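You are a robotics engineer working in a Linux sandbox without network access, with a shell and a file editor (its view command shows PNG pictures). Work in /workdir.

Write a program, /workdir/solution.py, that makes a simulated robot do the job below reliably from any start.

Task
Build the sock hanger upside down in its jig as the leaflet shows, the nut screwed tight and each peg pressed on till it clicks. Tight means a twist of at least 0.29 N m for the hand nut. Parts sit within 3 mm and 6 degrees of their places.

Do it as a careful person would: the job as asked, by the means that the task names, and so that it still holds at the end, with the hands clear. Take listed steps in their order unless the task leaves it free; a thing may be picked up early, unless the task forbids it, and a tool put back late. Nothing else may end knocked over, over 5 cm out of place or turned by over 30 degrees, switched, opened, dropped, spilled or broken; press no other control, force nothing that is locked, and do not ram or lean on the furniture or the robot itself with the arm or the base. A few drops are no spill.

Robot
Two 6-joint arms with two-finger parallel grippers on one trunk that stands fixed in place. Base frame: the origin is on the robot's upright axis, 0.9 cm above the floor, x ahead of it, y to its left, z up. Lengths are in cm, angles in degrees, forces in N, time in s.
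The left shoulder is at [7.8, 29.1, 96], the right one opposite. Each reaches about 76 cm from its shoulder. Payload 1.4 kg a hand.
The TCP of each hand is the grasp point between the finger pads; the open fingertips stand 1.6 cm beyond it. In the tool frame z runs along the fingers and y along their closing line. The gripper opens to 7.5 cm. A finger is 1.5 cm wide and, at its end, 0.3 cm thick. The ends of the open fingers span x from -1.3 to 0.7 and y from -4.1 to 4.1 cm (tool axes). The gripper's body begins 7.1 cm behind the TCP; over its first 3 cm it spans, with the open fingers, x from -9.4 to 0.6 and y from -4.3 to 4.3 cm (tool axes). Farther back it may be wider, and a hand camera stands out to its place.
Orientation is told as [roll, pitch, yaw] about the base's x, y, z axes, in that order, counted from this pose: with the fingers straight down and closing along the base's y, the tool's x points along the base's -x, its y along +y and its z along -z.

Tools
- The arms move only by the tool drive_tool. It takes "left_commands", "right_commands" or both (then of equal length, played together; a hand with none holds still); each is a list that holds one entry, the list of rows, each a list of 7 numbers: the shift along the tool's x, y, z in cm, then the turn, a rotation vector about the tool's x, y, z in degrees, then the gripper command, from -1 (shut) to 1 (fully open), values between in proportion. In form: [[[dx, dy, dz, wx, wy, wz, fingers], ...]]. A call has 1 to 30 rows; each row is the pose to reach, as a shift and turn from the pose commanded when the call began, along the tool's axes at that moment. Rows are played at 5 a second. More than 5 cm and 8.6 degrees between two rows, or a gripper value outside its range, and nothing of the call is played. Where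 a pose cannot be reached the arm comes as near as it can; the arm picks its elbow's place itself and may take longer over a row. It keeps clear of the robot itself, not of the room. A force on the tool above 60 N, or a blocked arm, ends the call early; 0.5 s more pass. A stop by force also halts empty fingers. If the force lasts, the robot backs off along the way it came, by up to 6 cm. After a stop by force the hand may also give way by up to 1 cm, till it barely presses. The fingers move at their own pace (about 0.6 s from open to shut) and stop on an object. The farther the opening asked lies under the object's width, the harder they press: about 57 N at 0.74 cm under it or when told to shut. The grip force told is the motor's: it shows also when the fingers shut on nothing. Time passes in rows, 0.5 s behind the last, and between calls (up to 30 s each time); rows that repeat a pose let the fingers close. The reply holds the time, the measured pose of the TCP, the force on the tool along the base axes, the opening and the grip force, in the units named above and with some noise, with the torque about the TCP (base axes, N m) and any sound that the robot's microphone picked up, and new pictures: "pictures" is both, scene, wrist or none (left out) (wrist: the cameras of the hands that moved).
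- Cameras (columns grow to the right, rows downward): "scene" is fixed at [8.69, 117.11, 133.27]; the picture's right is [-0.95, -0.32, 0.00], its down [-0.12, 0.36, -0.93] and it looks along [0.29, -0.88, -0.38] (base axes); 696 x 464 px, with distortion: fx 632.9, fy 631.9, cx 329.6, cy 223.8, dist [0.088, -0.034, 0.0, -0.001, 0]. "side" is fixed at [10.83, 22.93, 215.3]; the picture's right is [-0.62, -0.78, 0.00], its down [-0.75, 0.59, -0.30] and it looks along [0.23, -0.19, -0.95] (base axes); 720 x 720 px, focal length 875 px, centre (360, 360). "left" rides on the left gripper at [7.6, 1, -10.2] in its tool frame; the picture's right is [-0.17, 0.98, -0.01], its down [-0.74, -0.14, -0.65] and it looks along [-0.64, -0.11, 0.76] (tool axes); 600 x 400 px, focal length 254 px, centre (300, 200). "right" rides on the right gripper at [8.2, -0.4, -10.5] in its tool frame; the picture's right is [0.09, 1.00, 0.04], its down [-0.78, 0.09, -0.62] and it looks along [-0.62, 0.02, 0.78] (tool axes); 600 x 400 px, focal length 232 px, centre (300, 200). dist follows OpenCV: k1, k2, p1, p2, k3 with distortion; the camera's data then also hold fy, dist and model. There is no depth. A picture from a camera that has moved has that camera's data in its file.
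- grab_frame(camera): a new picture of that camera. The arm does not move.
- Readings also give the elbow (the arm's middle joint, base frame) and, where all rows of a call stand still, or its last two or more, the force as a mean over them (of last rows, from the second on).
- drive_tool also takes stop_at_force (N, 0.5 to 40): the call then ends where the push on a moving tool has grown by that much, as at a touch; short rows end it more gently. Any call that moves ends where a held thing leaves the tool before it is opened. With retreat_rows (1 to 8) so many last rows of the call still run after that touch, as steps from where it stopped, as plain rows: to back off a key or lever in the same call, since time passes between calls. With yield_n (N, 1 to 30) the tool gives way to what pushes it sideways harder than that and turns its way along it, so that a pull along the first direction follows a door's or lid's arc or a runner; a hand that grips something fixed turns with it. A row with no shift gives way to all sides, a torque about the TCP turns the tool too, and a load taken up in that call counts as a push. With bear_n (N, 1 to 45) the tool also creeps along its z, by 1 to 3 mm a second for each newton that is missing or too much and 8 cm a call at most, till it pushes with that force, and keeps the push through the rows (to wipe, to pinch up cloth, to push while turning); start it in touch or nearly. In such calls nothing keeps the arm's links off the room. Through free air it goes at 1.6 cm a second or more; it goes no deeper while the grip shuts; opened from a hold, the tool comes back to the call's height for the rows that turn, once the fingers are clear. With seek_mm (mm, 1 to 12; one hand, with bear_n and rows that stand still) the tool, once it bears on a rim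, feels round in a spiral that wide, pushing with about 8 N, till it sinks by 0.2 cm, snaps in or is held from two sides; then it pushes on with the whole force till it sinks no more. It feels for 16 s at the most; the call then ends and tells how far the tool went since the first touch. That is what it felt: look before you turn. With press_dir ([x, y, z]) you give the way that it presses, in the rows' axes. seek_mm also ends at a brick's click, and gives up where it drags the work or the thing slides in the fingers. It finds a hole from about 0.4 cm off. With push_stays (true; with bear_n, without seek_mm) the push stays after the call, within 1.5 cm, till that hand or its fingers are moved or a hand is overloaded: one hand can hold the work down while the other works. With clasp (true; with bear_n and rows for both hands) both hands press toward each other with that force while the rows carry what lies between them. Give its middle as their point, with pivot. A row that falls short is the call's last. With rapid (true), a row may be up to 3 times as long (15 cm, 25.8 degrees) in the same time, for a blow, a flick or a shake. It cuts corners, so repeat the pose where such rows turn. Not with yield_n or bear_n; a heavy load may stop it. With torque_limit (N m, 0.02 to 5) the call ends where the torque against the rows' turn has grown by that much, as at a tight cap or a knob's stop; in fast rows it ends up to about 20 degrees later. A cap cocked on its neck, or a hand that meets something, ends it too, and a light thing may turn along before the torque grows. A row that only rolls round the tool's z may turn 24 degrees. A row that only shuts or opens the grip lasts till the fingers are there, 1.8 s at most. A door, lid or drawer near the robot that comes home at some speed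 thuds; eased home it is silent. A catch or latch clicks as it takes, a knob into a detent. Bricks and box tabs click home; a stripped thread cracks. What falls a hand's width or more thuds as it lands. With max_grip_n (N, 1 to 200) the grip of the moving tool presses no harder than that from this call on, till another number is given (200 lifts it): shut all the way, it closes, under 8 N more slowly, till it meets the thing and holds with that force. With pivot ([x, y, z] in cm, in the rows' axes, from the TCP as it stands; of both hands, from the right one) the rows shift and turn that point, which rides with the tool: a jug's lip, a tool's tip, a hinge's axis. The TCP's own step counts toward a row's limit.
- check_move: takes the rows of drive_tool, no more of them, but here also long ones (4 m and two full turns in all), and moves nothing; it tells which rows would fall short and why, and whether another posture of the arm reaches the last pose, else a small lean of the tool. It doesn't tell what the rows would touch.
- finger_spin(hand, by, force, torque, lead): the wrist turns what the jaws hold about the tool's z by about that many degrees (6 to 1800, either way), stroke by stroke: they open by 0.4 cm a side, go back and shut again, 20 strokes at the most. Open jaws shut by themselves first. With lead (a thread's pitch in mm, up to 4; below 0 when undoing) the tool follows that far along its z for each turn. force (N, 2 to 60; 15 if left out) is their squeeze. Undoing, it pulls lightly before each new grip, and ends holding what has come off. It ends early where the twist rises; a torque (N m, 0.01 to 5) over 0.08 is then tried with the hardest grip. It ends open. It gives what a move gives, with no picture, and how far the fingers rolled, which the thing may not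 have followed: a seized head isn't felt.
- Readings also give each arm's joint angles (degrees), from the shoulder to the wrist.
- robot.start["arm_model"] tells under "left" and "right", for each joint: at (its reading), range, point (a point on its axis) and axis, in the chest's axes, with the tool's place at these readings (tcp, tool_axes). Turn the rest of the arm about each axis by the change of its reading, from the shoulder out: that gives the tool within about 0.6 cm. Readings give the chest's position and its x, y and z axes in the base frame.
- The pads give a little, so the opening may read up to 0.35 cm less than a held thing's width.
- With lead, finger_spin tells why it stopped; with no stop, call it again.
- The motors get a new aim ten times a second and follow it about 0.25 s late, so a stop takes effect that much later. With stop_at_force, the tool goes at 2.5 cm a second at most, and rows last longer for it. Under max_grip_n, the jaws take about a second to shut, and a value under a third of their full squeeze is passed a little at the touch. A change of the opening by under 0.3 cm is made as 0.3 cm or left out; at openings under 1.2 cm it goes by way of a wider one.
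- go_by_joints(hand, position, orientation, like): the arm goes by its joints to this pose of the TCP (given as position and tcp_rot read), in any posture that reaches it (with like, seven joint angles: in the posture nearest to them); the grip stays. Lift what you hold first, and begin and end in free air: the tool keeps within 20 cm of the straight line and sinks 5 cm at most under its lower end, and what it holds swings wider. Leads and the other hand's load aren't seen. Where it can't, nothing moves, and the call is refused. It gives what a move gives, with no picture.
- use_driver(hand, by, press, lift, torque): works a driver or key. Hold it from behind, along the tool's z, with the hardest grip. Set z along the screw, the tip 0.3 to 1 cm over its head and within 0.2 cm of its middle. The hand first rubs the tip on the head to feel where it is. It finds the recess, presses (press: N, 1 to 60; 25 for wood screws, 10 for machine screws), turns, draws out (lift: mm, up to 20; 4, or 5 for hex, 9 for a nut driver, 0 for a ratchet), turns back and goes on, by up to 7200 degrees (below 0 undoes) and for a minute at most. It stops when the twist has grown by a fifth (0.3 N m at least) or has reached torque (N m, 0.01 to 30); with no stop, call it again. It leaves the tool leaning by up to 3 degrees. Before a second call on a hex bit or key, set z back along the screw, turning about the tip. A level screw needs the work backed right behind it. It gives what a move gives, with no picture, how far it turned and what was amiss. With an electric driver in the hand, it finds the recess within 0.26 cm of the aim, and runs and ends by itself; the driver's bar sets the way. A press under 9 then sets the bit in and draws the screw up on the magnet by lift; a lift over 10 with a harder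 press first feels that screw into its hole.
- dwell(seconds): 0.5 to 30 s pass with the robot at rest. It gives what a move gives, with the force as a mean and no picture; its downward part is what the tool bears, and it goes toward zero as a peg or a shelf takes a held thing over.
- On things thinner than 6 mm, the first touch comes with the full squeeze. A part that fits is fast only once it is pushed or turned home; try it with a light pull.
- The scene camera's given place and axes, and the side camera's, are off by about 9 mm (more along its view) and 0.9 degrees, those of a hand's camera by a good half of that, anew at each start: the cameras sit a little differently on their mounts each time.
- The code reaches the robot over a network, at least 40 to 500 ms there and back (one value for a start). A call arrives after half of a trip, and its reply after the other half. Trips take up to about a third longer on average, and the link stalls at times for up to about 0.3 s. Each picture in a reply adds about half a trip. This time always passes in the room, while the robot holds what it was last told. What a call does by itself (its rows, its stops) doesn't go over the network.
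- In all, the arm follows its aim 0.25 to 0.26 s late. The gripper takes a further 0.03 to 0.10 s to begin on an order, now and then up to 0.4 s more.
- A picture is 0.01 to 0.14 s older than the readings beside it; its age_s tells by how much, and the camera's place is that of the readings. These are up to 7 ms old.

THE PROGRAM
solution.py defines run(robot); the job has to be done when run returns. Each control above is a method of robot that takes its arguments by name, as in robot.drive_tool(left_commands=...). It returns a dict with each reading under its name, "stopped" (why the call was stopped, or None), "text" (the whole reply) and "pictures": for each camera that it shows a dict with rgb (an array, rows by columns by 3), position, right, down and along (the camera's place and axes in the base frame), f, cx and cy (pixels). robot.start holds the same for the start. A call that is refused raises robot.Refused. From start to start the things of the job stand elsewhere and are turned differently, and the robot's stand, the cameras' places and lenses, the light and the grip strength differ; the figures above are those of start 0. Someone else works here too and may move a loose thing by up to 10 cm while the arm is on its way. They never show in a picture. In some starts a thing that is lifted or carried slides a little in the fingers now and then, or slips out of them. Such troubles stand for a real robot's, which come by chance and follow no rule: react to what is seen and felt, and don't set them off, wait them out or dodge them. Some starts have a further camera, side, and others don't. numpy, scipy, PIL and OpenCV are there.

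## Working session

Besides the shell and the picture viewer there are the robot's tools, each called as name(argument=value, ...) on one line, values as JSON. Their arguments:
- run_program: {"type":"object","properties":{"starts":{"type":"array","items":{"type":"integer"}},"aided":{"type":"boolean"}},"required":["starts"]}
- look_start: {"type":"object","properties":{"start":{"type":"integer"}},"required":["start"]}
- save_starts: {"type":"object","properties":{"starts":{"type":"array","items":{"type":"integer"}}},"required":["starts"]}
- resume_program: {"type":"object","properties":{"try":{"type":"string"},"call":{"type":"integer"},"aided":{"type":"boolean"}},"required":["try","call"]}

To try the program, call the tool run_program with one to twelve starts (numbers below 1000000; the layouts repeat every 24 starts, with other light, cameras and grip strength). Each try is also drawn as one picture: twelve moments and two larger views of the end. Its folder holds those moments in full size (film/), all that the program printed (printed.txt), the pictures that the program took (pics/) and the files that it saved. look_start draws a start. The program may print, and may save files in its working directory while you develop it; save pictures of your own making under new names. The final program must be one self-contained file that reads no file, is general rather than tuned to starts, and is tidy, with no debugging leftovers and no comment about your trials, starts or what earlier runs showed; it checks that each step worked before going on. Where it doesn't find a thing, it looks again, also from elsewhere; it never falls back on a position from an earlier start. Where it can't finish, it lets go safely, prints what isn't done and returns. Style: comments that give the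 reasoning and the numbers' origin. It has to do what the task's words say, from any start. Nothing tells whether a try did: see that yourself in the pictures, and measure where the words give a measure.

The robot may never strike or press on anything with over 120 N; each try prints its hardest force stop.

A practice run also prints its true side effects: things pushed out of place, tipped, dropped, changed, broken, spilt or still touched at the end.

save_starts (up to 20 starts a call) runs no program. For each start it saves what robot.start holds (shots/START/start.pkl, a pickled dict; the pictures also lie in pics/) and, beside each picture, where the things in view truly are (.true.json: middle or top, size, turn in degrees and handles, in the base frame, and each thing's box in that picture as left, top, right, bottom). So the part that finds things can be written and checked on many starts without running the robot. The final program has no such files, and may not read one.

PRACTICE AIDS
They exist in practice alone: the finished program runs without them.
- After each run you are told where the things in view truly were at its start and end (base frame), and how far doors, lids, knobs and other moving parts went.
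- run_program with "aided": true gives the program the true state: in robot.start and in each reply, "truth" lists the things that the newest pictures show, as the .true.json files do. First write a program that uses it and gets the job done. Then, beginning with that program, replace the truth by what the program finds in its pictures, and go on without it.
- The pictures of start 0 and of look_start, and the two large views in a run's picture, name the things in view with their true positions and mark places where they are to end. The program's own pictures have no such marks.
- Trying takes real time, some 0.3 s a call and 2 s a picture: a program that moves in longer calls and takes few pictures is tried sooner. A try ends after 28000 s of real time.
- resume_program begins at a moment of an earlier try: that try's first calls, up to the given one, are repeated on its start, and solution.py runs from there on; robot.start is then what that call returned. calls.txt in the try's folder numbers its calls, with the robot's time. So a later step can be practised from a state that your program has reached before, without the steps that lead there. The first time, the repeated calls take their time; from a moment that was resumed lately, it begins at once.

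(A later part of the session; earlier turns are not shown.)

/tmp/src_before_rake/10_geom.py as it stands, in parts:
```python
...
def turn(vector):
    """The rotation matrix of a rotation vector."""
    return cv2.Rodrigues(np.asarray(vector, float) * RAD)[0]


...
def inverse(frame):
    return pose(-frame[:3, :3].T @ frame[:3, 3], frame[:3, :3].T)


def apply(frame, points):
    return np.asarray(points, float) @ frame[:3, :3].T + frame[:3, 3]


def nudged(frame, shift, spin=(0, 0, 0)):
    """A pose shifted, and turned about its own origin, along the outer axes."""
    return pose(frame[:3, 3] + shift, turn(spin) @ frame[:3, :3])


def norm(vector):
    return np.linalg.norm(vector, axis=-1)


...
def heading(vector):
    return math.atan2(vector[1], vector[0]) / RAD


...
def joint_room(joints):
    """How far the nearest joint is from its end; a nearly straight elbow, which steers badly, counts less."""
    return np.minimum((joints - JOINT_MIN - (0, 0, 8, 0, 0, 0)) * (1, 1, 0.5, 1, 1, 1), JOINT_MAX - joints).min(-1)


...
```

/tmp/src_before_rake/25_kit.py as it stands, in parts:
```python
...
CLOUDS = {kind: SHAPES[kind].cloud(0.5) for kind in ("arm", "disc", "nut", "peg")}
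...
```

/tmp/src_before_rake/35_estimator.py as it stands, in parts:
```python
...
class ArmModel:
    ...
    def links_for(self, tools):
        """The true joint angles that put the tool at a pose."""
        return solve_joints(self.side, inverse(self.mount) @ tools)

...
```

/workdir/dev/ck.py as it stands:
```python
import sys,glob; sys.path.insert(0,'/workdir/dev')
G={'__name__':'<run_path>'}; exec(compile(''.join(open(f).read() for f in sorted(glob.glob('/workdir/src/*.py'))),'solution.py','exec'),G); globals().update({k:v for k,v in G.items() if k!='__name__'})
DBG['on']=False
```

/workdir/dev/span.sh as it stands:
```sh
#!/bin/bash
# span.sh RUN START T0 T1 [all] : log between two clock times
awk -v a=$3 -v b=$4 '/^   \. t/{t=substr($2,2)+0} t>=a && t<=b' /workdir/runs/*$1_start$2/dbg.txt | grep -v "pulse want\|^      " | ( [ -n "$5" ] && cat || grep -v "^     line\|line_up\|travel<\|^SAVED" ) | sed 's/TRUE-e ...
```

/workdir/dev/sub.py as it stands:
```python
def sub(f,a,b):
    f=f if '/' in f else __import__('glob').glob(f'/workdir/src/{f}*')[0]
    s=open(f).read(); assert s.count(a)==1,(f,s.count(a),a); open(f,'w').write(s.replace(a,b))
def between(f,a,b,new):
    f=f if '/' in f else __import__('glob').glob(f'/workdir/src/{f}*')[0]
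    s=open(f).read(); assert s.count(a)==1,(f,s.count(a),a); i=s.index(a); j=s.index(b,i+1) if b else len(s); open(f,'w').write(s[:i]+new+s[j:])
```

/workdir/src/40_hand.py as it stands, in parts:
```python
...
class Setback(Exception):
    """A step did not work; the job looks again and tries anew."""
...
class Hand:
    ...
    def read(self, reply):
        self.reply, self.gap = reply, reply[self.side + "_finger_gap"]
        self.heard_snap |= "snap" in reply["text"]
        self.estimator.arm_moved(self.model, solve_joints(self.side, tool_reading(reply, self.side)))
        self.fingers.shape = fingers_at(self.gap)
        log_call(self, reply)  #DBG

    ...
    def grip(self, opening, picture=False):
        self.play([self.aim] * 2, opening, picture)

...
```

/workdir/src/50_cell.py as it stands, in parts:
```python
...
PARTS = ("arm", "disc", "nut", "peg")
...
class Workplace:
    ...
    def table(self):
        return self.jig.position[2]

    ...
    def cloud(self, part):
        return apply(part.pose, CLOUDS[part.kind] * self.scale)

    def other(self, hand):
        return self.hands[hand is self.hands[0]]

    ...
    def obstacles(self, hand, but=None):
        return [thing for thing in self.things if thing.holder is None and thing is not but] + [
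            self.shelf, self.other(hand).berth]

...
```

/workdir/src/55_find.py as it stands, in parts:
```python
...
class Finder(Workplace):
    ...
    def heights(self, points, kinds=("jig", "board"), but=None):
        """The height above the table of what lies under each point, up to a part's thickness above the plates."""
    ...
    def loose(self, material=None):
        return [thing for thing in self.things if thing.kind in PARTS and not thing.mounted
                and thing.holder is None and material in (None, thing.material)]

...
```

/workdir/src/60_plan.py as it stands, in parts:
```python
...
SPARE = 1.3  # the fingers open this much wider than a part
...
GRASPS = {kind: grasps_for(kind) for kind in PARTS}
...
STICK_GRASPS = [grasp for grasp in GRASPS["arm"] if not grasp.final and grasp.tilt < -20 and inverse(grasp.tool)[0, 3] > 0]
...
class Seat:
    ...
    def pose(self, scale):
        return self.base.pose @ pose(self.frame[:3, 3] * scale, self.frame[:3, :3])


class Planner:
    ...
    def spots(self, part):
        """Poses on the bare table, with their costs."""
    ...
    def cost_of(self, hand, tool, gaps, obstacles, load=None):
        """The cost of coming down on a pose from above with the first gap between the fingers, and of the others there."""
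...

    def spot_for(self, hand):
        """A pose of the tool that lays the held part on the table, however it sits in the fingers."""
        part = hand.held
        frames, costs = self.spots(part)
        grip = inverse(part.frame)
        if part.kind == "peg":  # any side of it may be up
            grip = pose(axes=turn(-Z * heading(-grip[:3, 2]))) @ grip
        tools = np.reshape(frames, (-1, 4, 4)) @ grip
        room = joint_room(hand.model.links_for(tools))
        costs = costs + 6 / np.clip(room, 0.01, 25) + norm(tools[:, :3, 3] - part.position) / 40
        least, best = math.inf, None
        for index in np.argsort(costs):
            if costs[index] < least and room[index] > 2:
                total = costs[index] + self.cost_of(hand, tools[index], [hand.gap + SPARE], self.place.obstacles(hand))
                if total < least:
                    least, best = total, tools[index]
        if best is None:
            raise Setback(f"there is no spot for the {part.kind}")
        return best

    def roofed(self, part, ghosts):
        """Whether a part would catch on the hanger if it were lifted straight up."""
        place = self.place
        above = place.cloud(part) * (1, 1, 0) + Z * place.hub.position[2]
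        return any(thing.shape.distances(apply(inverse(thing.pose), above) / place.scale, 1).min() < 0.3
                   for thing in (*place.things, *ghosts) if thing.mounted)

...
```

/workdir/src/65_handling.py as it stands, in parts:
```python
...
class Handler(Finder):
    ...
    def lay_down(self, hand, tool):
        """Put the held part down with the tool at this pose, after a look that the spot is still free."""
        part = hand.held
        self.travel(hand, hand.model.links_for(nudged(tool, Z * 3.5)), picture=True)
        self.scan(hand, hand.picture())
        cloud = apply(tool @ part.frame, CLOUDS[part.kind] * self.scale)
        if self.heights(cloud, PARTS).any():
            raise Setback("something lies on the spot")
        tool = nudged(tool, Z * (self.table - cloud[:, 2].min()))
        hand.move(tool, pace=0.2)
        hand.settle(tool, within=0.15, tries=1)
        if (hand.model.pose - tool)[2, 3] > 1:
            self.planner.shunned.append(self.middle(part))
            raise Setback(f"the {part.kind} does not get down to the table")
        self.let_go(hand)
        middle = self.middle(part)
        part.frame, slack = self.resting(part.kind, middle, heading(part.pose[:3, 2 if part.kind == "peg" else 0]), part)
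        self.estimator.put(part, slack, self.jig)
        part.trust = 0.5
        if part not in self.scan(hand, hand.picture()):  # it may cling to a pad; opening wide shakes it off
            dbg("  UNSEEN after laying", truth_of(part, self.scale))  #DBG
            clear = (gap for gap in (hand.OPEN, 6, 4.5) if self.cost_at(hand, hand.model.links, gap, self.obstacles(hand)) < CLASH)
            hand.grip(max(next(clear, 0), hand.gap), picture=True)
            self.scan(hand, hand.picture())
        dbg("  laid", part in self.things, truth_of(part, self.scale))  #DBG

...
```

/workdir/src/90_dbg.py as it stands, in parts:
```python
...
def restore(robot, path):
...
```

run_program(starts=[30,36,38,39,40,41,42,43], aided=true)

```text
start 30: the program crashed; ended at 288 s after 106 calls; force stops 0; side effects: hanger arm is still touched; picture: runs/045_start30/film.png
truly, at the start (base frame, cm): hanger arm middle [37.3, 17.2, 75.4], turned -97.0 degrees; hanger arm middle [47.2, 28.8, 75.4], turned -115.0 degrees; hanger arm middle [52.1, 17.9, 75.4], turned 179.0 degrees; hanger arm middle [61.0, 35.2, 75.4], turned -2.0 degrees; clamp disc middle [69.5, 13.8, 74.8], turned -146.0 degrees; swivel peg middle [64.6, -14.7, 75.1], turned 49.0 degrees; swivel peg middle [46.3, -19.3, 75.9], turned -97.0 degrees; swivel peg middle [59.9, -21.0, 75.1], turned 71.0 degrees; swivel peg middle [32.1, -11.8, 75.1], turned -157.0 degrees; swivel peg middle [51.4, -40.4, 75.1], turned -51.0 degrees; swivel peg middle [35.5, -12.4, 75.1], turned -121.0 degrees; swivel peg middle [41.9, -3.5, 76.0], turned 49.0 degrees; swivel peg middle [55.3, -39.1, 75.1], turned -42.0 degrees; hand nut middle [41.6, 3.7, 76.6], turned 50.0 degrees; swivel peg middle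 [69.0, -7.8, 75.1], turned -52.0 degrees; pin board middle [43.1, -25.9, 75.2], turned -79.0 degrees
truly, at the end (base frame, cm): hanger arm middle [13.7, 44.7, 100.0], turned -119.0 degrees; hanger arm middle [47.2, 28.8, 75.4], turned -115.0 degrees; hanger arm middle [52.1, 17.9, 75.4], turned 179.0 degrees; hanger arm middle [61.0, 35.2, 75.4], turned -2.0 degrees; clamp disc middle [69.5, 13.8, 74.8], turned -146.0 degrees; swivel peg middle [56.5, -31.5, 75.1], turned -89.0 degrees; swivel peg middle [46.3, -19.3, 75.9], turned -97.0 degrees; swivel peg middle [59.9, -21.0, 75.1], turned 71.0 degrees; swivel peg middle [32.1, -11.8, 75.1], turned -157.0 degrees; swivel peg middle [51.4, -40.4, 75.1], turned -51.0 degrees; swivel peg middle [64.0, -27.2, 75.1], turned -149.0 degrees; swivel peg middle [55.8, 24.9, 75.1], turned 149.0 degrees; swivel peg middle [53.0, -35.6, 75.1], turned -47.0 degrees; hand nut middle [63.7, 24.6, 75.6], turned 20.0 degrees; swivel peg middle [68.2, -11.7, 75.1], turned -100.0 degrees; hanger hub middle [51.1, -0.9, 80.2], turned -96.0 degrees
Traceback (most recent call last):
  File "solution.py", line 2648, in persist
    self.recover()
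    ~~~~~~~~~~~~^^
  File "solution.py", line 2640, in recover
    self.lay_down(hand, self.planner.spot_for(hand))
                        ~~~~~~~~~~~~~~~~~~~~~^^^^^^
  File "solution.py", line 1762, in spot_for
    raise Setback(f"there is no spot for the {part.kind}")
<run_path>.Setback: there is no spot for the arm

During handling of the above exception, another exception occurred:

Traceback (most recent call last):
  File "solution.py", line 2679, in run
    job.build()
    ~~~~~~~~~^^
  File "solution.py", line 2659, in build
    self.persist(step)
    ~~~~~~~~~~~~^^^^^^
  File "solution.py", line 2654, in persist
    dbg("SETBACK", setback); DBG["setbacks"] += 1; assert DBG["setbacks"] < DBG["most"]  #DBG
                                                          ^^^^^^^^^^^^^^^^^^^^^^^^^^^^^
AssertionError

start 36: the program ran to its end; ended at 1453 s after 943 calls; force stops 1, the hardest at 60 N; side effects: none; picture: runs/045_start36/film.png
truly, at the start (base frame, cm): hanger arm middle [43.6, 36.5, 75.0], turned -109.0 degrees; hanger arm middle [49.4, 30.6, 75.0], turned -94.0 degrees; hanger arm middle [57.4, 36.4, 75.0], turned -121.0 degrees; hanger arm middle [59.1, 18.1, 75.0], turned 173.0 degrees; clamp disc middle [67.1, 25.7, 74.3], turned 103.0 degrees; swivel peg middle [68.2, -29.5, 74.6], turned -121.0 degrees; swivel peg middle [68.6, -20.9, 74.6], turned 57.0 degrees; swivel peg middle [49.2, -6.9, 75.7], turned 161.0 degrees; swivel peg middle [42.4, -38.7, 74.6], turned 131.0 degrees; swivel peg middle [28.4, -24.1, 74.6], turned 167.0 degrees; swivel peg middle [41.3, -10.0, 75.3], turned -104.0 degrees; swivel peg middle [50.8, -14.9, 75.0], turned 103.0 degrees; swivel peg middle [37.0, 12.5, 74.6], turned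 20.0 degrees; hand nut middle [61.6, -23.6, 75.2], turned -18.0 degrees; swivel peg middle [34.7, -35.2, 74.6], turned 173.0 degrees; hanger hub middle [52.4, 2.8, 80.1], turned -102.0 degrees
truly, at the end (base frame, cm): hanger arm middle [60.2, 7.9, 83.1], turned 34.0 degrees; hanger arm middle [57.6, -5.0, 83.1], turned -56.0 degrees; hanger arm middle [44.6, -2.5, 83.1], turned -146.0 degrees; hanger arm middle [47.1, 10.5, 83.1], turned 125.0 degrees; clamp disc middle [52.5, 2.7, 83.6], turned -135.0 degrees; swivel peg middle [45.3, -2.0, 86.0], turned 136.0 degrees; swivel peg middle [39.4, -6.0, 86.0], turned 122.0 degrees; swivel peg middle [59.5, 7.5, 86.0], turned 127.0 degrees; swivel peg middle [61.1, -10.2, 86.0], turned -101.0 degrees; swivel peg middle [47.6, 9.9, 86.0], turned -161.0 degrees; swivel peg middle [43.5, 15.7, 86.0], turned 66.0 degrees; swivel peg middle [57.1, -4.3, 86.0], turned -155.0 degrees; swivel peg middle [65.4, 11.5, 86.0], turned 142.0 degrees; hand nut middle [52.4, 2.8, 85.4], turned 69.0 degrees; swivel peg middle [52.5, 2.7, 88.6], turned -86.0 degrees
The sock hanger is built: the nut is tight and every peg is home.

start 38: the program ran to its end; ended at 1384 s after 740 calls; force stops 0; side effects: none; picture: runs/045_start38/film.png
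truly, at the start (base frame, cm): hanger arm middle [50.3, 15.5, 75.1], turned -133.0 degrees; hanger arm middle [65.2, 22.5, 75.1], turned 101.0 degrees; hanger arm middle [50.7, 34.6, 75.1], turned -19.0 degrees; hanger arm middle [30.6, 29.7, 75.1], turned -106.0 degrees; clamp disc middle [36.9, 21.4, 74.4], turned 124.0 degrees; swivel peg middle [27.5, -33.5, 75.6], turned 102.0 degrees; swivel peg middle [21.8, -31.3, 74.7], turned 81.0 degrees; swivel peg middle [19.3, -34.7, 74.7], turned -98.0 degrees; swivel peg middle [50.0, -5.2, 75.7], turned 4.0 degrees; swivel peg middle [29.8, -46.1, 74.7], turned 47.0 degrees; swivel peg middle [40.3, -17.0, 75.7], turned -10.0 degrees; swivel peg middle [20.5, -19.2, 74.7], turned 130.0 degrees; swivel peg middle [21.3, 0.3, 74.7], turned -111.0 degrees; hand nut middle [52.8, -19.3, 75.3], turned 47.0 degrees; swivel peg middle [44.9, -20.7, 75.1], turned -137.0 degrees; hanger hub middle [40.4, -3.7, 80.1], turned -101.0 degrees
truly, at the end (base frame, cm): hanger arm middle [35.4, 4.0, 83.0], turned 123.0 degrees; hanger arm middle [32.7, -8.5, 82.9], turned -149.0 degrees; hanger arm middle [48.1, 1.2, 82.9], turned 32.0 degrees; hanger arm middle [45.2, -11.5, 83.0], turned -59.0 degrees; clamp disc middle [40.4, -3.6, 83.5], turned 44.0 degrees; swivel peg middle [47.4, 0.8, 85.8], turned -175.0 degrees; swivel peg middle [27.5, -11.6, 85.9], turned -59.0 degrees; swivel peg middle [33.3, -8.1, 85.8], turned 121.0 degrees; swivel peg middle [48.3, -16.8, 85.8], turned -134.0 degrees; swivel peg middle [44.8, -10.8, 85.8], turned -121.0 degrees; swivel peg middle [53.3, 4.4, 85.8], turned 123.0 degrees; swivel peg middle [35.9, 3.3, 85.8], turned 168.0 degrees; swivel peg middle [32.1, 9.1, 85.8], turned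 107.0 degrees; hand nut middle [40.4, -3.7, 85.2], turned -166.0 degrees; swivel peg middle [40.4, -3.7, 88.3], turned -133.0 degrees; pin board middle [31.9, -31.0, 74.8], turned -101.0 degrees
The sock hanger is built: the nut is tight and every peg is home.

start 39: the program crashed; ended at 1931 s after 1160 calls; force stops 0; side effects: hanger blue is still touched; picture: runs/045_start39/film.png
truly, at the start (base frame, cm): hanger arm middle [54.1, -7.7, 75.2], turned -135.0 degrees; hanger arm middle [53.9, -16.8, 75.2], turned 54.0 degrees; hanger arm middle [63.8, -22.5, 75.2], turned 89.0 degrees; hanger arm middle [71.2, -3.8, 75.2], turned 132.0 degrees; clamp disc middle [62.3, -44.7, 74.6], turned 83.0 degrees; swivel peg middle [32.1, -46.8, 74.9], turned -96.0 degrees; swivel peg middle [57.6, -50.4, 74.9], turned 110.0 degrees; swivel peg middle [40.8, -53.2, 74.9], turned 58.0 degrees; swivel peg middle [10.4, -55.6, 74.9], turned -140.0 degrees; swivel peg middle [29.9, -41.1, 75.4], turned -132.0 degrees; swivel peg middle [40.5, -60.8, 74.9], turned -78.0 degrees; swivel peg middle [26.1, -33.6, 74.9], turned 106.0 degrees; swivel peg middle [39.9, -21.8, 75.4], turned -168.0 degrees; hand nut middle [9.7, -62.5, 75.4], turned 135.0 degrees; swivel peg middle [9.4, -50.4, 74.9], turned 60.0 degrees; hanger hub middle [45.7, -36.4, 79.9], turned -132.0 degrees
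truly, at the end (base frame, cm): hanger arm middle [46.0, -44.8, 82.6], turned -88.0 degrees; hanger arm middle [54.2, -36.1, 82.6], turned 1.0 degrees; hanger arm middle [45.5, -27.8, 82.6], turned 90.0 degrees; hanger arm middle [37.1, -36.5, 82.6], turned -180.0 degrees; clamp disc middle [45.7, -36.4, 83.0], turned 79.0 degrees; swivel peg middle [46.0, -44.1, 85.3], turned -170.0 degrees; swivel peg middle [45.6, -22.0, 85.3], turned -169.0 degrees; swivel peg middle [53.5, -36.1, 85.3], turned 170.0 degrees; swivel peg middle [60.0, -36.0, 85.3], turned 124.0 degrees; swivel peg middle [37.9, -36.5, 85.3], turned -105.0 degrees; swivel peg middle [28.1, -37.7, 94.5], turned 114.0 degrees; swivel peg middle [45.5, -28.5, 85.3], turned -175.0 degrees; swivel peg middle [46.1, -50.6, 85.3], turned 149.0 degrees; hand nut middle [45.7, -36.3, 84.7], turned 31.0 degrees; swivel peg middle [9.4, -50.4, 74.9], turned 60.0 degrees; hanger hub middle [45.7, -36.3, 79.9], turned -132.0 degrees
Traceback (most recent call last):
  File "solution.py", line 2648, in persist
    self.recover()
    ~~~~~~~~~~~~^^
  File "solution.py", line 2640, in recover
    self.lay_down(hand, self.planner.spot_for(hand))
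                        ~~~~~~~~~~~~~~~~~~~~~^^^^^^
  File "solution.py", line 1762, in spot_for
    raise Setback(f"there is no spot for the {part.kind}")
<run_path>.Setback: there is no spot for the peg

During handling of the above exception, another exception occurred:

Traceback (most recent call last):
  File "solution.py", line 2679, in run
    job.build()
    ~~~~~~~~~^^
  File "solution.py", line 2661, in build
    self.persist(self.fill, material)
    ~~~~~~~~~~~~^^^^^^^^^^^^^^^^^^^^^
  File "solution.py", line 2654, in persist
    dbg("SETBACK", setback); DBG["setbacks"] += 1; assert DBG["setbacks"] < DBG["most"]  #DBG
                                                          ^^^^^^^^^^^^^^^^^^^^^^^^^^^^^
AssertionError

start 40: the program ran to its end; ended at 1553 s after 882 calls; force stops 0; side effects: none; picture: runs/045_start40/film.png
truly, at the start (base frame, cm): hanger arm middle [29.4, 11.1, 74.1], turned -90.0 degrees; hanger arm middle [50.5, 1.8, 74.1], turned 62.0 degrees; hanger arm middle [38.8, 4.8, 74.1], turned 81.0 degrees; hanger arm middle [53.9, 16.3, 74.1], turned 151.0 degrees; clamp disc middle [26.7, -5.9, 73.5], turned 65.0 degrees; swivel peg middle [25.5, -21.4, 73.8], turned 69.0 degrees; swivel peg middle [30.4, -26.9, 74.7], turned 43.0 degrees; swivel peg middle [22.4, -51.3, 73.8], turned 140.0 degrees; swivel peg middle [27.6, -32.0, 73.8], turned -115.0 degrees; swivel peg middle [53.9, -42.6, 73.8], turned 141.0 degrees; swivel peg middle [54.1, -37.1, 73.8], turned -7.0 degrees; swivel peg middle [45.9, -30.0, 74.8], turned -75.0 degrees; swivel peg middle [25.3, -38.8, 73.8], turned -128.0 degrees; hand nut middle [63.5, -47.0, 74.4], turned -146.0 degrees; swivel peg middle [65.8, -20.0, 73.8],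 turned -62.0 degrees; hanger hub middle [44.2, -18.3, 79.0], turned -97.0 degrees
truly, at the end (base frame, cm): hanger arm middle [37.1, -23.6, 81.8], turned -144.0 degrees; hanger arm middle [51.1, -12.8, 81.8], turned 38.0 degrees; hanger arm middle [49.7, -25.2, 81.8], turned -51.0 degrees; hanger arm middle [38.8, -11.3, 81.8], turned 127.0 degrees; clamp disc middle [44.1, -18.3, 82.3], turned 21.0 degrees; swivel peg middle [49.2, -24.6, 84.6], turned -144.0 degrees; swivel peg middle [55.8, -9.1, 84.6], turned 108.0 degrees; swivel peg middle [39.2, -11.9, 84.6], turned 127.0 degrees; swivel peg middle [53.5, -29.9, 84.6], turned 177.0 degrees; swivel peg middle [37.7, -23.2, 84.6], turned -83.0 degrees; swivel peg middle [35.2, -6.5, 84.6], turned 102.0 degrees; swivel peg middle [50.5, -13.3, 84.6], turned -160.0 degrees; swivel peg middle [32.3, -27.1, 84.6], turned -83.0 degrees; hand nut middle [44.2, -18.3, 84.1], turned -123.0 degrees; swivel peg middle [44.2, -18.2, 87.1], turned 86.0 degrees; pin board middle [39.4, -43.5, 73.9], turned -144.0 degrees
The sock hanger is built: the nut is tight and every peg is home.

start 41: the program ran to its end; ended at 1530 s after 755 calls; force stops 0; side effects: none; picture: runs/045_start41/film.png
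truly, at the start (base frame, cm): hanger arm middle [29.6, 26.5, 74.2], turned -96.0 degrees; hanger arm middle [32.1, 14.1, 74.2], turned 168.0 degrees; hanger arm middle [40.0, 34.4, 74.2], turned -99.0 degrees; hanger arm middle [51.9, 32.8, 74.2], turned -19.0 degrees; clamp disc middle [45.4, 19.3, 73.6], turned -41.0 degrees; swivel peg middle [61.3, -23.0, 73.9], turned -131.0 degrees; swivel peg middle [29.6, -22.9, 74.4], turned -77.0 degrees; swivel peg middle [36.5, -40.4, 73.9], turned -40.0 degrees; swivel peg middle [53.6, -22.9, 73.9], turned -2.0 degrees; swivel peg middle [31.2, -8.6, 74.9], turned -113.0 degrees; swivel peg middle [28.0, -31.7, 73.9], turned -122.0 degrees; swivel peg middle [47.0, -33.4, 74.8], turned 78.0 degrees; swivel peg middle [60.0, 0.4, 73.9], turned 159.0 degrees; hand nut middle [61.1, -11.5, 74.4], turned 37.0 degrees; swivel peg middle [42.3, -21.9, 74.8], turned 117.0 degrees; hanger hub middle [43.1, -3.1, 79.2], turned -90.0 degrees
truly, at the end (base frame, cm): hanger arm middle [49.6, 3.2, 82.1], turned 44.0 degrees; hanger arm middle [36.7, 3.3, 82.1], turned 135.0 degrees; hanger arm middle [36.5, -9.4, 82.1], turned -137.0 degrees; hanger arm middle [49.6, -9.4, 82.1], turned -43.0 degrees; clamp disc middle [43.0, -3.1, 82.6], turned -12.0 degrees; swivel peg middle [37.1, -8.9, 85.0], turned -78.0 degrees; swivel peg middle [32.4, 7.7, 85.0], turned 15.0 degrees; swivel peg middle [49.0, -8.9, 84.9], turned -136.0 degrees; swivel peg middle [32.0, -13.5, 84.9], turned 103.0 degrees; swivel peg middle [49.0, 2.7, 85.0], turned 150.0 degrees; swivel peg middle [54.0, -13.6, 84.9], turned -91.0 degrees; swivel peg middle [37.2, 2.8, 84.9], turned -166.0 degrees; swivel peg middle [53.9, 7.4, 84.9], turned 90.0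 degrees; hand nut middle [43.0, -3.1, 84.3], turned -131.0 degrees; swivel peg middle [43.0, -3.1, 87.5], turned -87.0 degrees; pin board middle [39.3, -27.9, 74.0], turned -89.0 degrees
The sock hanger is built: the nut is tight and every peg is home.

start 42: the program crashed; ended at 311 s after 115 calls; force stops 0; side effects: hanger arm is still touched; picture: runs/045_start42/film.png
truly, at the start (base frame, cm): hanger arm middle [37.2, 28.9, 74.3], turned -153.0 degrees; hanger arm middle [40.4, 8.8, 74.3], turned 177.0 degrees; hanger arm middle [68.7, 6.5, 74.3], turned 63.0 degrees; hanger arm middle [43.2, 24.4, 74.3], turned 12.0 degrees; clamp disc middle [64.2, 28.6, 73.7], turned -133.0 degrees; swivel peg middle [48.7, -15.5, 74.9], turned 65.0 degrees; swivel peg middle [30.6, 4.7, 74.0], turned 95.0 degrees; swivel peg middle [66.0, -21.5, 74.0], turned 145.0 degrees; swivel peg middle [42.5, -3.1, 74.9], turned -106.0 degrees; swivel peg middle [35.8, -16.5, 74.0], turned 36.0 degrees; swivel peg middle [54.1, -50.9, 74.0], turned -164.0 degrees; swivel peg middle [55.5, -18.1, 74.5], turned -81.0 degrees; swivel peg middle [37.6, -7.3, 74.0], turned -164.0 degrees; hand nut middle [59.8, -2.3, 75.4], turned -33.0 degrees; swivel peg middle [69.5, -35.4, 74.0], turned 16.0 degrees; hanger hub middle [52.0, -4.8, 79.0], turned -80.0 degrees
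truly, at the end (base frame, cm): hanger arm middle [54.3, 15.2, 89.2], turned 129.0 degrees; hanger arm middle [45.0, 11.1, 74.3], turned 176.0 degrees; hanger arm middle [63.1, 8.6, 74.3], turned 104.0 degrees; hanger arm middle [43.2, 24.4, 74.3], turned 12.0 degrees; clamp disc middle [64.2, 28.6, 73.7], turned -133.0 degrees; swivel peg middle [48.7, -15.5, 74.9], turned 65.0 degrees; swivel peg middle [30.6, 4.7, 74.0], turned 95.0 degrees; swivel peg middle [66.0, -21.5, 74.0], turned 145.0 degrees; swivel peg middle [42.5, -3.1, 74.9], turned -106.0 degrees; swivel peg middle [35.8, -16.5, 74.0], turned 36.0 degrees; swivel peg middle [54.1, -50.9, 74.0], turned -164.0 degrees; swivel peg middle [55.5, -18.1, 74.5], turned -81.0 degrees; swivel peg middle [37.6, -7.3, 74.0], turned -164.0 degrees; hand nut middle [59.8, -2.3, 75.4], turned -33.0 degrees; swivel peg middle [69.5, -35.4, 74.0], turned 16.0 degrees; hanger hub middle [52.0, -4.8, 79.0], turned -80.0 degrees
Traceback (most recent call last):
  File "solution.py", line 2648, in persist
    self.recover()
    ~~~~~~~~~~~~^^
  File "solution.py", line 2640, in recover
    self.lay_down(hand, self.planner.spot_for(hand))
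                        ~~~~~~~~~~~~~~~~~~~~~^^^^^^
  File "solution.py", line 1762, in spot_for
    raise Setback(f"there is no spot for the {part.kind}")
<run_path>.Setback: there is no spot for the arm

During handling of the above exception, another exception occurred:

Traceback (most recent call last):
  File "solution.py", line 2679, in run
    job.build()
    ~~~~~~~~~^^
  File "solution.py", line 2659, in build
    self.persist(step)
    ~~~~~~~~~~~~^^^^^^
  File "solution.py", line 2654, in persist
    dbg("SETBACK", setback); DBG["setbacks"] += 1; assert DBG["setbacks"] < DBG["most"]  #DBG
                                                          ^^^^^^^^^^^^^^^^^^^^^^^^^^^^^
AssertionError

start 43: the program ran to its end; ended at 1709 s after 932 calls; force stops 0; side effects: none; picture: runs/045_start43/film.png
truly, at the start (base frame, cm): hanger arm middle [32.6, 22.7, 75.4], turned 95.0 degrees; hanger arm middle [46.2, 28.3, 75.4], turned -88.0 degrees; hanger arm middle [61.1, 14.7, 75.4], turned -87.0 degrees; hanger arm middle [54.6, 18.1, 75.4], turned -114.0 degrees; clamp disc middle [67.7, -2.1, 74.7], turned -115.0 degrees; swivel peg middle [33.2, -19.1, 75.0], turned 132.0 degrees; swivel peg middle [30.3, 1.5, 75.0], turned 167.0 degrees; swivel peg middle [52.7, -44.4, 75.0], turned -116.0 degrees; swivel peg middle [40.5, -8.8, 76.0], turned 49.0 degrees; swivel peg middle [60.0, -27.3, 75.0], turned -159.0 degrees; swivel peg middle [61.2, -20.7, 75.0], turned -135.0 degrees; swivel peg middle [40.7, -31.7, 75.9], turned 165.0 degrees; swivel peg middle [50.8, 3.4, 76.0], turned 27.0 degrees; hand nut middle [66.9, -9.6, 75.6], turned -96.0 degrees; swivel peg middle [59.7, -32.7, 75.0], turned 24.0 degrees; pin board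 middle [43.4, -35.6, 75.1], turned -77.0 degrees
truly, at the end (base frame, cm): hanger arm middle [55.2, 0.9, 83.0], turned 43.0 degrees; hanger arm middle [54.7, -11.6, 83.0], turned -47.0 degrees; hanger arm middle [42.6, 1.3, 83.0], turned 134.0 degrees; hanger arm middle [42.2, -11.2, 83.0], turned -137.0 degrees; clamp disc middle [48.7, -5.1, 83.5], turned -143.0 degrees; swivel peg middle [54.2, -11.1, 85.8], turned -151.0 degrees; swivel peg middle [38.6, 5.6, 85.9], turned 75.0 degrees; swivel peg middle [42.8, -10.7, 85.9], turned 43.0 degrees; swivel peg middle [58.8, -15.9, 85.8], turned -47.0 degrees; swivel peg middle [54.6, 0.3, 85.9], turned 148.0 degrees; swivel peg middle [37.9, -15.2, 85.8], turned -78.0 degrees; swivel peg middle [43.2, 0.7, 85.8], turned 119.0 degrees; swivel peg middle [59.5, 4.9, 85.8], turned 133.0 degrees; hand nut middle [48.7, -5.2, 85.2], turned 135.0 degrees; swivel peg middle [48.7, -5.1, 88.3], turned 178.0 degrees; pin board middle [43.4, -35.6, 75.1], turned -77.0 degrees
The sock hanger is built: the nut is tight and every peg is home.
```

```bash
cd /workdir && for s in 30 39 42; do echo "== $s"; python dev/brief.py 045 $s | tail -4 | cut -c1-210; done; cat > /tmp/t.py <<'EOF'
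exec(open('/workdir/dev/ck.py').read())
W,=restore(None,'runs/045_start42/stock.pkl')
hand=W.hands[0]; arm=W.loose('teal')[0]
g=STICK_GRASPS[1]
for dz,pitch in ((0,0),(0.1,0),(0.2,0),(0.3,0),(0,2),(0,-2)):
    arm.frame=inverse(pose(-Z*dz,turn(Y*pitch))@g.tool); arm.holder=hand.model; hand.held=arm
    try: print(dz,pitch,W.planner.spot_for(hand)[:3,3])
    except Setback as e: print(dz,pitch,e)
EOF
python /tmp/t.py; grep -B14 -m1 "SETBACK there is no" runs/045_start42/dbg.txt | grep -v review | cut -c1-150; grep "arm teal sup" runs/045_start42/dbg.txt | awk '$7>250' | tail -14
```

```text
== 30
 288 v226 !there is no spot for the arm
 288 v226 !there is no spot for the arm
 288 v226 !there is no spot for the arm
 288 v226 !there is no spot for the arm
== 39
1924 v487 !there is no spot for the peg
1926 v487 !there is no spot for the peg
1928 v487 !there is no spot for the peg
1931 v487 !there is no spot for the peg
== 42
 303 v220 !there is no spot for the arm
 306 v220 !there is no spot for the arm
 308 v220 !there is no spot for the arm
 310 v220 !there is no spot for the arm
0 0 [55.99 24.28 75.16]
0.1 0 [55.99 24.28 75.06]
0.2 0 there is no spot for the arm
0.3 0 there is no spot for the arm
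0 2 [49.9  16.35 75.3 ]
0 -2 there is no spot for the arm
      v220 jig wood sup 0.95 out 380 shown 0.47 sur 2.6 [ 0.24  0.13 -0.08  0.11  0.    0.33  0.  ]
      v220 board wood sup 0.71 out 119 shown 0.75 sur 3.2 [-0.08 -0.02  0.22 -0.27  0.   -0.11 -0.  ]
      v220 peg blue sup 0.97 out 69 shown 1.00 sur 1.5 [ 0.1   0.19 -0.07  3.81  0.73 -0.63  0.  ]
      v220 arm teal sup 1.00 out 177 shown 0.62 sur 1.9 [-0.    0.18 -0.02  0.03  0.02 -0.18  0.  ]
      prove dark [ 59.06 -24.6   74.13] sup 0.21 shown 0.83 out 38 sur 1.5
      prove dark [ 59.53 -26.15  75.02] sup 0.24 shown 1.00 out 45 sur 2.5
SETBACK there is no spot for the arm
      v206 arm teal sup 0.99 out 365 shown 1.00 sur 3.7 [-0.21  0.02  0.07 -1.22  0.7   0.55 -0.  ]
      v208 arm teal sup 0.99 out 292 shown 1.00 sur 0.3 [ 0.02 -0.    0.01 -0.09 -0.06 -0.02 -0.  ]
      v208 arm teal sup 0.96 out 347 shown 1.00 sur 1.9 [ 0.01 -0.02 -0.01 -1.19 -0.52  0.15  0.  ]
      v209 arm teal sup 1.00 out 427 shown 1.00 sur 1.4 [ 0.05 -0.06 -0.06 -0.3   0.09 -0.02  0.  ]
      v209 arm teal sup 0.99 out 374 shown 1.00 sur 2.4 [ 0.07 -0.1  -0.05 -1.16 -0.66 -0.23  0.  ]
      v210 arm teal sup 1.00 out 441 shown 0.87 sur 1.1 [-0.12  0.06 -0.02 -0.08 -0.25  0.03 -0.  ]
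      v211 arm teal sup 1.00 out 360 shown 0.60 sur 0.9 [ 0.    0.09  0.04 -1.17  1.13  0.49  0.  ]
      v211 arm teal sup 0.99 out 371 shown 0.62 sur 0.7 [ 0.01  0.09  0.07 -1.12  1.06  0.49  0.  ]
      v211 arm teal sup 0.96 out 369 shown 0.61 sur 0.6 [ 0.01  0.09  0.04 -1.48  1.23  0.54  0.  ]
      v211 arm teal sup 1.00 out 360 shown 0.60 sur 0.9 [ 0.    0.09  0.04 -1.17  1.13  0.49  0.  ]
      v212 arm teal sup 0.96 out 335 shown 0.55 sur 1.5 [-0.07  0.04  0.02  1.52  2.   -1.08  0.  ]
      v212 arm teal sup 0.96 out 336 shown 0.55 sur 1.2 [-0.08  0.05  0.05  1.95  2.77 -0.44  0.  ]
      v212 arm teal sup 0.96 out 335 shown 0.55 sur 1.1 [-0.09  0.06  0.06  2.09  2.98 -0.54  0.  ]
      v212 arm teal sup 0.96 out 335 shown 0.55 sur 1.5 [-0.07  0.04  0.02  1.52  2.   -1.08  0.  ]
```

```bash
cd /workdir && cat > /tmp/e.py <<'EOF'
exec(open('/workdir/dev/sub.py').read())
between('60','    def spot_for(self, hand):','    def roofed(self, part, ghosts):','''    def spot_for(self, hand):
        """A pose of the tool that lays the held part on the table: flat, or else with the fingers as in a usual grip."""
        place, part = self.place, hand.held
        frames, spot_costs = self.spots(part)
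        flat = inverse(part.frame)
        if part.kind == "peg":  # any side of it may be up
            flat = pose(axes=turn(-Z * heading(-flat[:3, 2]))) @ flat
        tools = place.grounded(hand, np.vstack([np.reshape(frames, (-1, 4, 4)) @ grip for grip in (flat, GRASPS[part.kind][4].tool)]))
        room = joint_room(hand.model.links_for(tools))
        costs = np.add.outer((0, 20), spot_costs).ravel() + 6 / np.clip(room, 2, 25) + norm(tools[:, :3, 3] - part.position) / 40
        least, best = math.inf, None
        for index in np.argsort(costs):
            if costs[index] < least and room[index] > 2:
                total = costs[index] + self.cost_of(hand, nudged(tools[index], Z * 0.3), [hand.gap + SPARE], place.obstacles(hand))
                if total < least:
                    least, best = total, tools[index]
        if best is None:
            raise Setback(f"there is no spot for the {part.kind}")
        return best

''')
sub('50','''    def other(self, hand):''','''    def grounded(self, hand, tools):
        """Poses of a tool, raised or lowered till its load, or else a finger, touches the table."""
        points = np.vstack([apply(hand.held.frame, CLOUDS[hand.held.kind] * self.scale), *hand.fingers.shape.corners])
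        tools = tools.copy()
        tools[..., 2, 3] = self.table - (tools[..., 2, :3] @ points.T).min(-1)
        return tools

    def other(self, hand):''')
sub('65','''        cloud = apply(tool @ part.frame, CLOUDS[part.kind] * self.scale)
        if self.heights(cloud, PARTS).any():
            raise Setback("something lies on the spot")
        tool = nudged(tool, Z * (self.table - cloud[:, 2].min()))
''','''        if self.heights(apply(tool @ part.frame, CLOUDS[part.kind] * self.scale), PARTS).any():
            raise Setback("something lies on the spot")
        tool = self.grounded(hand, tool)
''')
EOF
python /tmp/e.py; cat > /tmp/t.py <<'EOF'
exec(open('/workdir/dev/ck.py').read())
import time
for run in ('045_start42/stock','045_start30/stock','045_start39/blue3.0'):
  for mat in ('teal','blue','dark','orange'):
    W,=restore(None,f'runs/{run}.pkl')
    if not W.loose(mat): continue
    out=[]
    for hand in W.hands:
        part=next(t for t in W.things if t.material==mat and not t.mounted)
        g=STICK_GRASPS[1] if mat=='teal' else GRASPS[part.kind][2]
        for dz,pitch in ((0,0),(0.3,0),(0,-5),(0,-40),(0,90)):
            part.frame=inverse(pose(-Z*dz*(mat!='blue'))@g.tool@pose(Z,turn(Y*pitch))@pose(-Z)); part.holder=hand.model; hand.held=part
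            t=time.time()
            try: tool=W.planner.spot_for(hand); out.append('%.1f/%.1fs'%(apply(tool@part.frame,part.shape.middle)[2]-W.table,time.time()-t))
            except Setback as e: out.append('NONE')
        hand.held=None
    print(run,mat,*out)
EOF
python /tmp/t.py; python dev/brief.py 045 39 | grep -v "^.\{10\}!there" | tail -2 | cut -c1-200; grep -B3 -m1 "passed its limit" runs/045_start36/dbg.txt | cut -c1-200
```

```text
045_start42/stock teal 1.0/0.0s 1.1/0.0s 1.0/0.0s 1.0/0.0s 5.5/0.0s 1.0/0.0s 1.1/0.0s 1.0/0.0s 1.0/0.0s 5.5/0.0s
045_start42/stock blue 0.7/0.0s 0.7/0.0s 0.7/0.0s 0.7/0.0s 2.8/0.1s 0.7/0.0s 0.7/0.0s 0.7/0.0s 0.7/0.0s 2.8/0.1s
045_start42/stock dark 1.2/0.0s 1.2/0.1s 1.2/0.0s 1.2/0.0s 1.1/0.0s 1.2/0.0s 1.2/0.0s 1.2/0.0s 1.2/0.0s 1.1/0.0s
045_start42/stock orange 0.4/0.0s 0.5/0.0s 0.4/0.0s 0.4/0.0s 2.5/0.0s 0.4/0.0s 0.5/0.0s 0.4/0.0s 0.4/0.0s 2.5/0.0s
045_start30/stock teal 1.0/0.0s 1.1/0.0s 1.0/0.0s 1.0/0.0s 5.7/0.0s 1.0/0.0s 1.1/0.0s 1.0/0.0s 1.0/0.0s 5.7/0.0s
045_start30/stock blue 0.7/0.0s 0.7/0.0s 0.7/0.0s 0.7/0.0s 2.8/0.1s 0.7/0.0s 0.7/0.0s 0.7/0.0s 0.7/0.0s 2.8/0.1s
045_start30/stock dark 1.2/0.0s 1.2/0.0s 1.2/0.0s 1.2/0.0s 1.2/0.0s 1.2/0.0s 1.2/0.0s 1.2/0.0s 1.2/0.0s 1.2/0.0s
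045_start30/stock orange 0.4/0.0s 0.5/0.0s 0.4/0.0s 0.4/0.0s 2.6/0.0s 1.5/0.0s 1.5/0.0s 1.2/0.0s 0.4/0.0s 2.6/0.0s
045_start39/blue3.0 blue NONE NONE NONE NONE NONE 0.7/0.0s 0.7/0.0s 0.7/0.0s 0.7/0.0s 2.8/0.2s
1860 v482  PRESS right (0, 1.5, 0, 12) 124 -100 |(28)
1885 v484  blue r x2.9 y0 t-12 s-30/0 (41,-58) c8.4 seat | !the right arm was held up
  press 32 [0.1, -1.1, 27.4] [-0.43  0.1  -1.11] False
   . t973.7 l click<press_home<fill [46.48 10.95 85.33] lag [ 0.1  9.7  6.1  3.3 -1.4 -0.2] F [1.9, -1.0, 30.0] gap 1.83  
  press 35 [1.9, -1.0, 30.0] [-0.5   0.12 -1.29] False
   . t974.9 l click<press_home<fill [46.9  10.81 85.95] lag [ 0.1 11.7  7.5  3.9 -1.9 -0.2] F [-0.6, 0.8, 5.2] gap 1.83 stopped in row 1 (left hand): the force on the tool passed its limit at 60 N (th
```

```bash
cd /workdir && for s in 36 38 39 40 41 43; do echo "== $s"; python dev/brief.py 045 $s | grep -v "^.\{10\}!there" | awk -F'|' 'length($2)>22 || /!/ || /RAKE/' | cut -c1-190; done
```

```text
== 36
== 38
 972 v325  yellow r x2.6 y0 t34 s0/-15 (20,-32) c20.1 relay | !the right arm stopped: out of reach
 993 v327  yellow r x2.6 y0 t24 s0/-15 (20,-32) c24.5 relay | !the right arm stopped: out of reach
1002 v327  yellow r x2.6 y0 t34 s0/-15 (20,-32) c24.6 relay | !the right arm stopped: out of reach
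1012 v327  RAKE? yellow [ 19.56 -34.56 73.93] [] |
1259 v378  blue r x2.6 y0 t-24 s-10/0 (22,-34) c18.0 relay | !the peg is not where it was
== 39
 233 v239  RAKE? teal [70.93 -2.84 74.02] [('l', -8.6, array([-5.2, -9.1]), None) |
 340 v258  teal r x0.6 y180 t12 s-20/0 (54,-7) c8.6 seat | !the arm is not where it was
 360 v262  teal r x-2.4 y180 t34 s0/0 (58,-15) c11.5 relay | !the arm is not where it was
 367 v263  teal r x-2.4 y0 t24 s0/0 (59,-13) c2.6 seat |hllllllhlllhlllllhlllllhllllllhllllll !the arm did not find its pin
1885 v484  blue r x2.9 y0 t-12 s-30/0 (41,-58) c8.4 seat | !the right arm was held up
== 40
== 41
== 43
  68 v196  RAKE? orange [67.1 -1.89 74.21] [('l', -8.2, array([-1.5, 8.5]), 2), ( |
  90 v199  RAKE? orange [67.08 -1.87 74.28] [('l', -9.4, array([-1.5, 8.5]), None |
 149 v206  RAKE? orange [67.89 3.96 74.33] [('l', -8.8, array([-1.8, 10.3]), None |T
 274 v227  blue r x2.7 y90 t-20 s0/0 (38,-11) c14.8 relay | !the peg is not where it was
```

```bash
cd /workdir && dev/span.sh 045 39 1900 1916 all | grep -v "^ line" | head -14; echo; dev/span.sh 045 39 385 470 | grep "land \[\|hover\|lifted" | head -20; echo; dev/span.sh 045 38 972 1015 all | cut -c1-260 | head -30
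```

```text
 . t1901.0 r move<pick [41.25 -60.02 79.31] lag [0.1 -0.8 -3.4 2.9 -0.8 0.1] F [-1.5, 0.9, -3.5] gap 1.01 
 lifted gap 1.01 T [-0.62 -0.75 -0.06] tilt 92/93 foot [77.5, 79.3]
 . t1906.7 r travel<landings [30.91 -34.91 97.24] lag [-0. -1.5 1.4 -4.7 -2.5 -1.7] F [2.5, 4.6, 0.5] gap 1.01 
 . t1908.3 r travel<landings [31.12 -34.92 87.83] lag [-0.8 0.1 2.6 -8.6 0.1 -6.2] F [-1.1, 1.3, 4.9] gap 1.01 
SETBACK the right arm was held up
 . t1909.4 r relax<recover<persist [31.01 -34.93 87.73] lag [-0.2 -0.3 0.2 -2.1 0. -2.7] F [-4.2, -6.0, 2.8] gap 1.01 
 . t1910.9 r move<recover [30.81 -35.04 91.11] lag [-0.6 -2.4 0.4 -2.8 0.1 -4. ] F [1.2, -0.3, -4.9] gap 1.01 
SETBACK there is no spot for the peg
 . t1911.9 r relax<recover<persist [30.65 -35.06 90.93] lag [-0.3 -0.7 0. -1.8 -0.1 -2.5] F [-3.4, -5.0, 1.4] gap 1.01 
 . t1913.4 r move<recover [30.37 -35.23 93.86] lag [-0.6 -2.5 -0. -2.2 0.1 -3.5] F [1.1, 0.0, -4.6] gap 1.01 
SETBACK there is no spot for the peg
 . t1914.5 r relax<recover<persist [30.16 -35.29 93.74] lag [-0.3 -0.7 0.1 -2.2 -0. -2.8] F [-2.8, -6.5, 0.3] gap 1.01 
 . t1915.6 r move<recover [29.83 -35.42 94.01] lag [-0.2 -1.4 -0.7 -0.9 -0. -2.5] F [-1.0, -2.6, -3.7] gap 1.01 
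SETBACK there is no spot for the peg

 hover [0.02 -0.15 1.48] T [-0.18 -0.66 0.18] tilt 0/0 foot [83.0, 85.0]
 land [0.07 0.08 1.05] want [0. 0. 1.01] T [-0.21 -0.67 0.15] tilt 2/2 foot [82.2, 84.6]
 land [0.01 0.03 1.06] want [-0. 0.02 1.05] T [-0.19 -0.72 0.16] tilt 2/2 foot [82.2, 84.6]
 land [-0.02 0.1 1.08] want [-0.03 0.12 1.06] T [-0.16 -0.68 0.11] tilt 3/2 foot [82.0, 84.7]
 land [-0.06 -0.18 1.07] want [-0. -0.07 1.06] T [-0.23 -0.72 0.1 ] tilt 3/2 foot [82.0, 84.7]
 land [0.01 0.05 1.08] want [-0.01 -0.05 1.07] T [-0.23 -0.72 0.1 ] tilt 4/3 foot [81.8, 84.7]
 land [-0.01 0.17 1.1 ] want [-0.03 0.19 1.07] T [-0.16 -0.75 0.2 ] tilt 5/4 foot [81.6, 84.7]
 hover [0.04 0.04 1.57] T [-0.14 -0.76 0.22] tilt 1/1 foot [83.0, 85.1]
 land [-0.02 0.01 1.06] want [-0.01 -0.06 1.08] T [-0.19 -0.72 0.2 ] tilt 2/1 foot [82.3, 84.6]
 land [0.01 -0.11 1.08] want [0.02 -0.08 1.08] T [-0.23 -0.69 0.14] tilt 2/2 foot [82.2, 84.6]
 land [0.01 0.34 1.12] want [-0.03 0.25 1.08] T [-0.13 -0.73 0.2 ] tilt 4/4 foot [81.8, 84.7]
 hover [0.09 -0.03 1.57] T [-0.15 -0.72 0.16] tilt 1/0 foot [83.1, 85.1]
 land [-0.1 0.3 1.06] want [-0.06 0.24 1.09] T [-0.18 -0.7 0.18] tilt 3/2 foot [82.1, 84.7]

 . t972.8 l move<let_go [34.86 3.58 89.3 ] lag [0.3 -1.4 -1. 1.6 -0.9 0.8] F [-0.1, -0.5, -6.1] gap 2.38 
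 CONFIRM 0.70/0.67 0.54/0.57 shift 0.23 T [0.02 -0.07 0.24] tilt 0/0 foot [83.1, 88.6]
SAVED yellow3.0 clock 972.8
PICK peg yellow right (2.6, 0.15, 0, 34) (0, -15) [20.01 -31.94 74.81] cost 20.1 relay
 . t981.5 l travel<travel [15.99 47.91 102.77] lag [0.2 -1. -1. 1.2 -1.1 0.5] F [1.6, -0.7, -4.0] gap 2.38 
 . t982.3 l rest<travel<pick [15.96 47.81 102.73] lag [0.1 -0. -0.1 -0.2 0.1 -0.1] F [-0.1, -0.1, -1.7] gap 2.38 
 . t986.5 r travel<pick [20.4 -34.01 79.8 ] lag [0.4 -1.3 0.9 -1. -1. 0.6] F [6.2, 1.2, -1.5] gap 2.99 
 . t987.9 r move<settle [20.41 -34.1 78.04] lag [0.2 0.7 1.2 -1.7 -1.1 0.8] F [1.2, -0.4, 4.2] gap 2.99 
 . t988.9 r pulse<settle<pick [19.97 -34.14 77.82] lag [0. -0.9 0.2 -0.2 -0.1 0.2] F [-0.7, -0.5, 1.8] gap 2.99 ["right hand out of reach, approached as far as the arm can: row 1 (row 1: the
SETBACK the right arm stopped: out of reach
 . t989.7 r resync<relax<recover<persist [19.88 -34.13 77.84] lag [-0.1 0. -0.1 -0.1 0. 0. ] F [-2.1, -0.9, 0.1] gap 2.99 
 . t990.5 r relax<recover<persist [19.87 -34.15 77.83] lag [-0.1 -0.1 0.1 -0.3 -0.1 0.1] F [1.6, 1.5, -0.7] gap 2.99 
 . t991.7 r grip<recover<persist [19.87 -34.15 77.83] lag [-0.2 -0.1 0.1 -0.3 -0.1 0. ] F [2.5, 0.8, -0.7] gap 4.3 
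 . t993.1 r move<recover [19.73 -34.13 81.2 ] lag [-0.2 -1.2 -1.1 1.5 -0. 0. ] F [-0.3, 0.2, -5.1] gap 4.3 
PICK peg yellow right (2.6, 0.15, 0, 24) (0, -15) [19.93 -31.87 74.79] cost 24.5 relay
 . t998.6 r travel<pick [19.62 -34.12 81.23] lag [-9.4 -2.3 3.2 -9.4 7.5 -10.3] F [-1.1, -1.2, -4.1] gap 2.99 ["right hand out of reach, approached as far as the arm can: row 1 (row 1: the a
SETBACK the right arm stopped: out of reach
 . t999.5 r resync<relax<recover<persist [19.61 -34.13 81.23] lag [0.1 -0. -0. 0. -0. -0. ] F [0.2, 0.0, 0.2] gap 2.99 
 . t1000.3 r relax<recover<persist [19.62 -34.18 81.23] lag [0.1 -0.1 0.1 -0.3 -0.1 0.2] F [1.3, 2.1, -1.3] gap 2.99 
 . t1001.5 r grip<recover<persist [19.62 -34.17 81.23] lag [0. -0.1 0.1 -0.3 -0.1 0.3] F [2.1, 0.2, -1.4] gap 4.3 
 . t1002.9 r move<recover [19.41 -34.14 84.57] lag [-0.2 -0.8 -1.5 1.7 -0.1 -0. ] F [-0.5, 0.3, -5.4] gap 4.3 
PICK peg yellow right (2.6, 0.15, 0, 34) (0, -15) [19.93 -31.87 74.79] cost 24.6 relay
 . t1007.9 r travel<pick [19.41 -34.13 84.68] lag [0.3 7.9 5.5 -16.7 -0. 0.5] F [-2.7, -2.4, -4.0] gap 2.99 ["right hand out of reach, approached as far as the arm can: row 1 (row 1: the arm
SETBACK the right arm stopped: out of reach
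 . t1008.8 r resync<relax<recover<persist [19.42 -34.14 84.68] lag [0. -0. 0. 0. 0. 0.] F [0.1, -1.2, 0.3] gap 2.99 
 . t1009.6 r relax<recover<persist [19.42 -34.16 84.68] lag [-0. -0.1 0. -0.3 -0.2 0.1] F [1.1, 1.4, -1.0] gap 2.99 
 . t1010.8 r grip<recover<persist [19.41 -34.16 84.67] lag [-0.1 -0.1 -0. -0.3 -0.1 0. ] F [2.1, 1.8, -1.7] gap 4.3 
 . t1012.2 r move<recover [19.37 -34.16 88.07] lag [-0. -0.9 -1.2 1.6 -0. 0. ] F [0.6, 1.1, -5.1] gap 4.3 
RAKE? yellow [19.56 -34.56 73.93] []
PICK peg yellow right (2.6, 0.15, 0, 44) (0, -15) [19.93 -31.87 74.79] cost 26.7 relay
```

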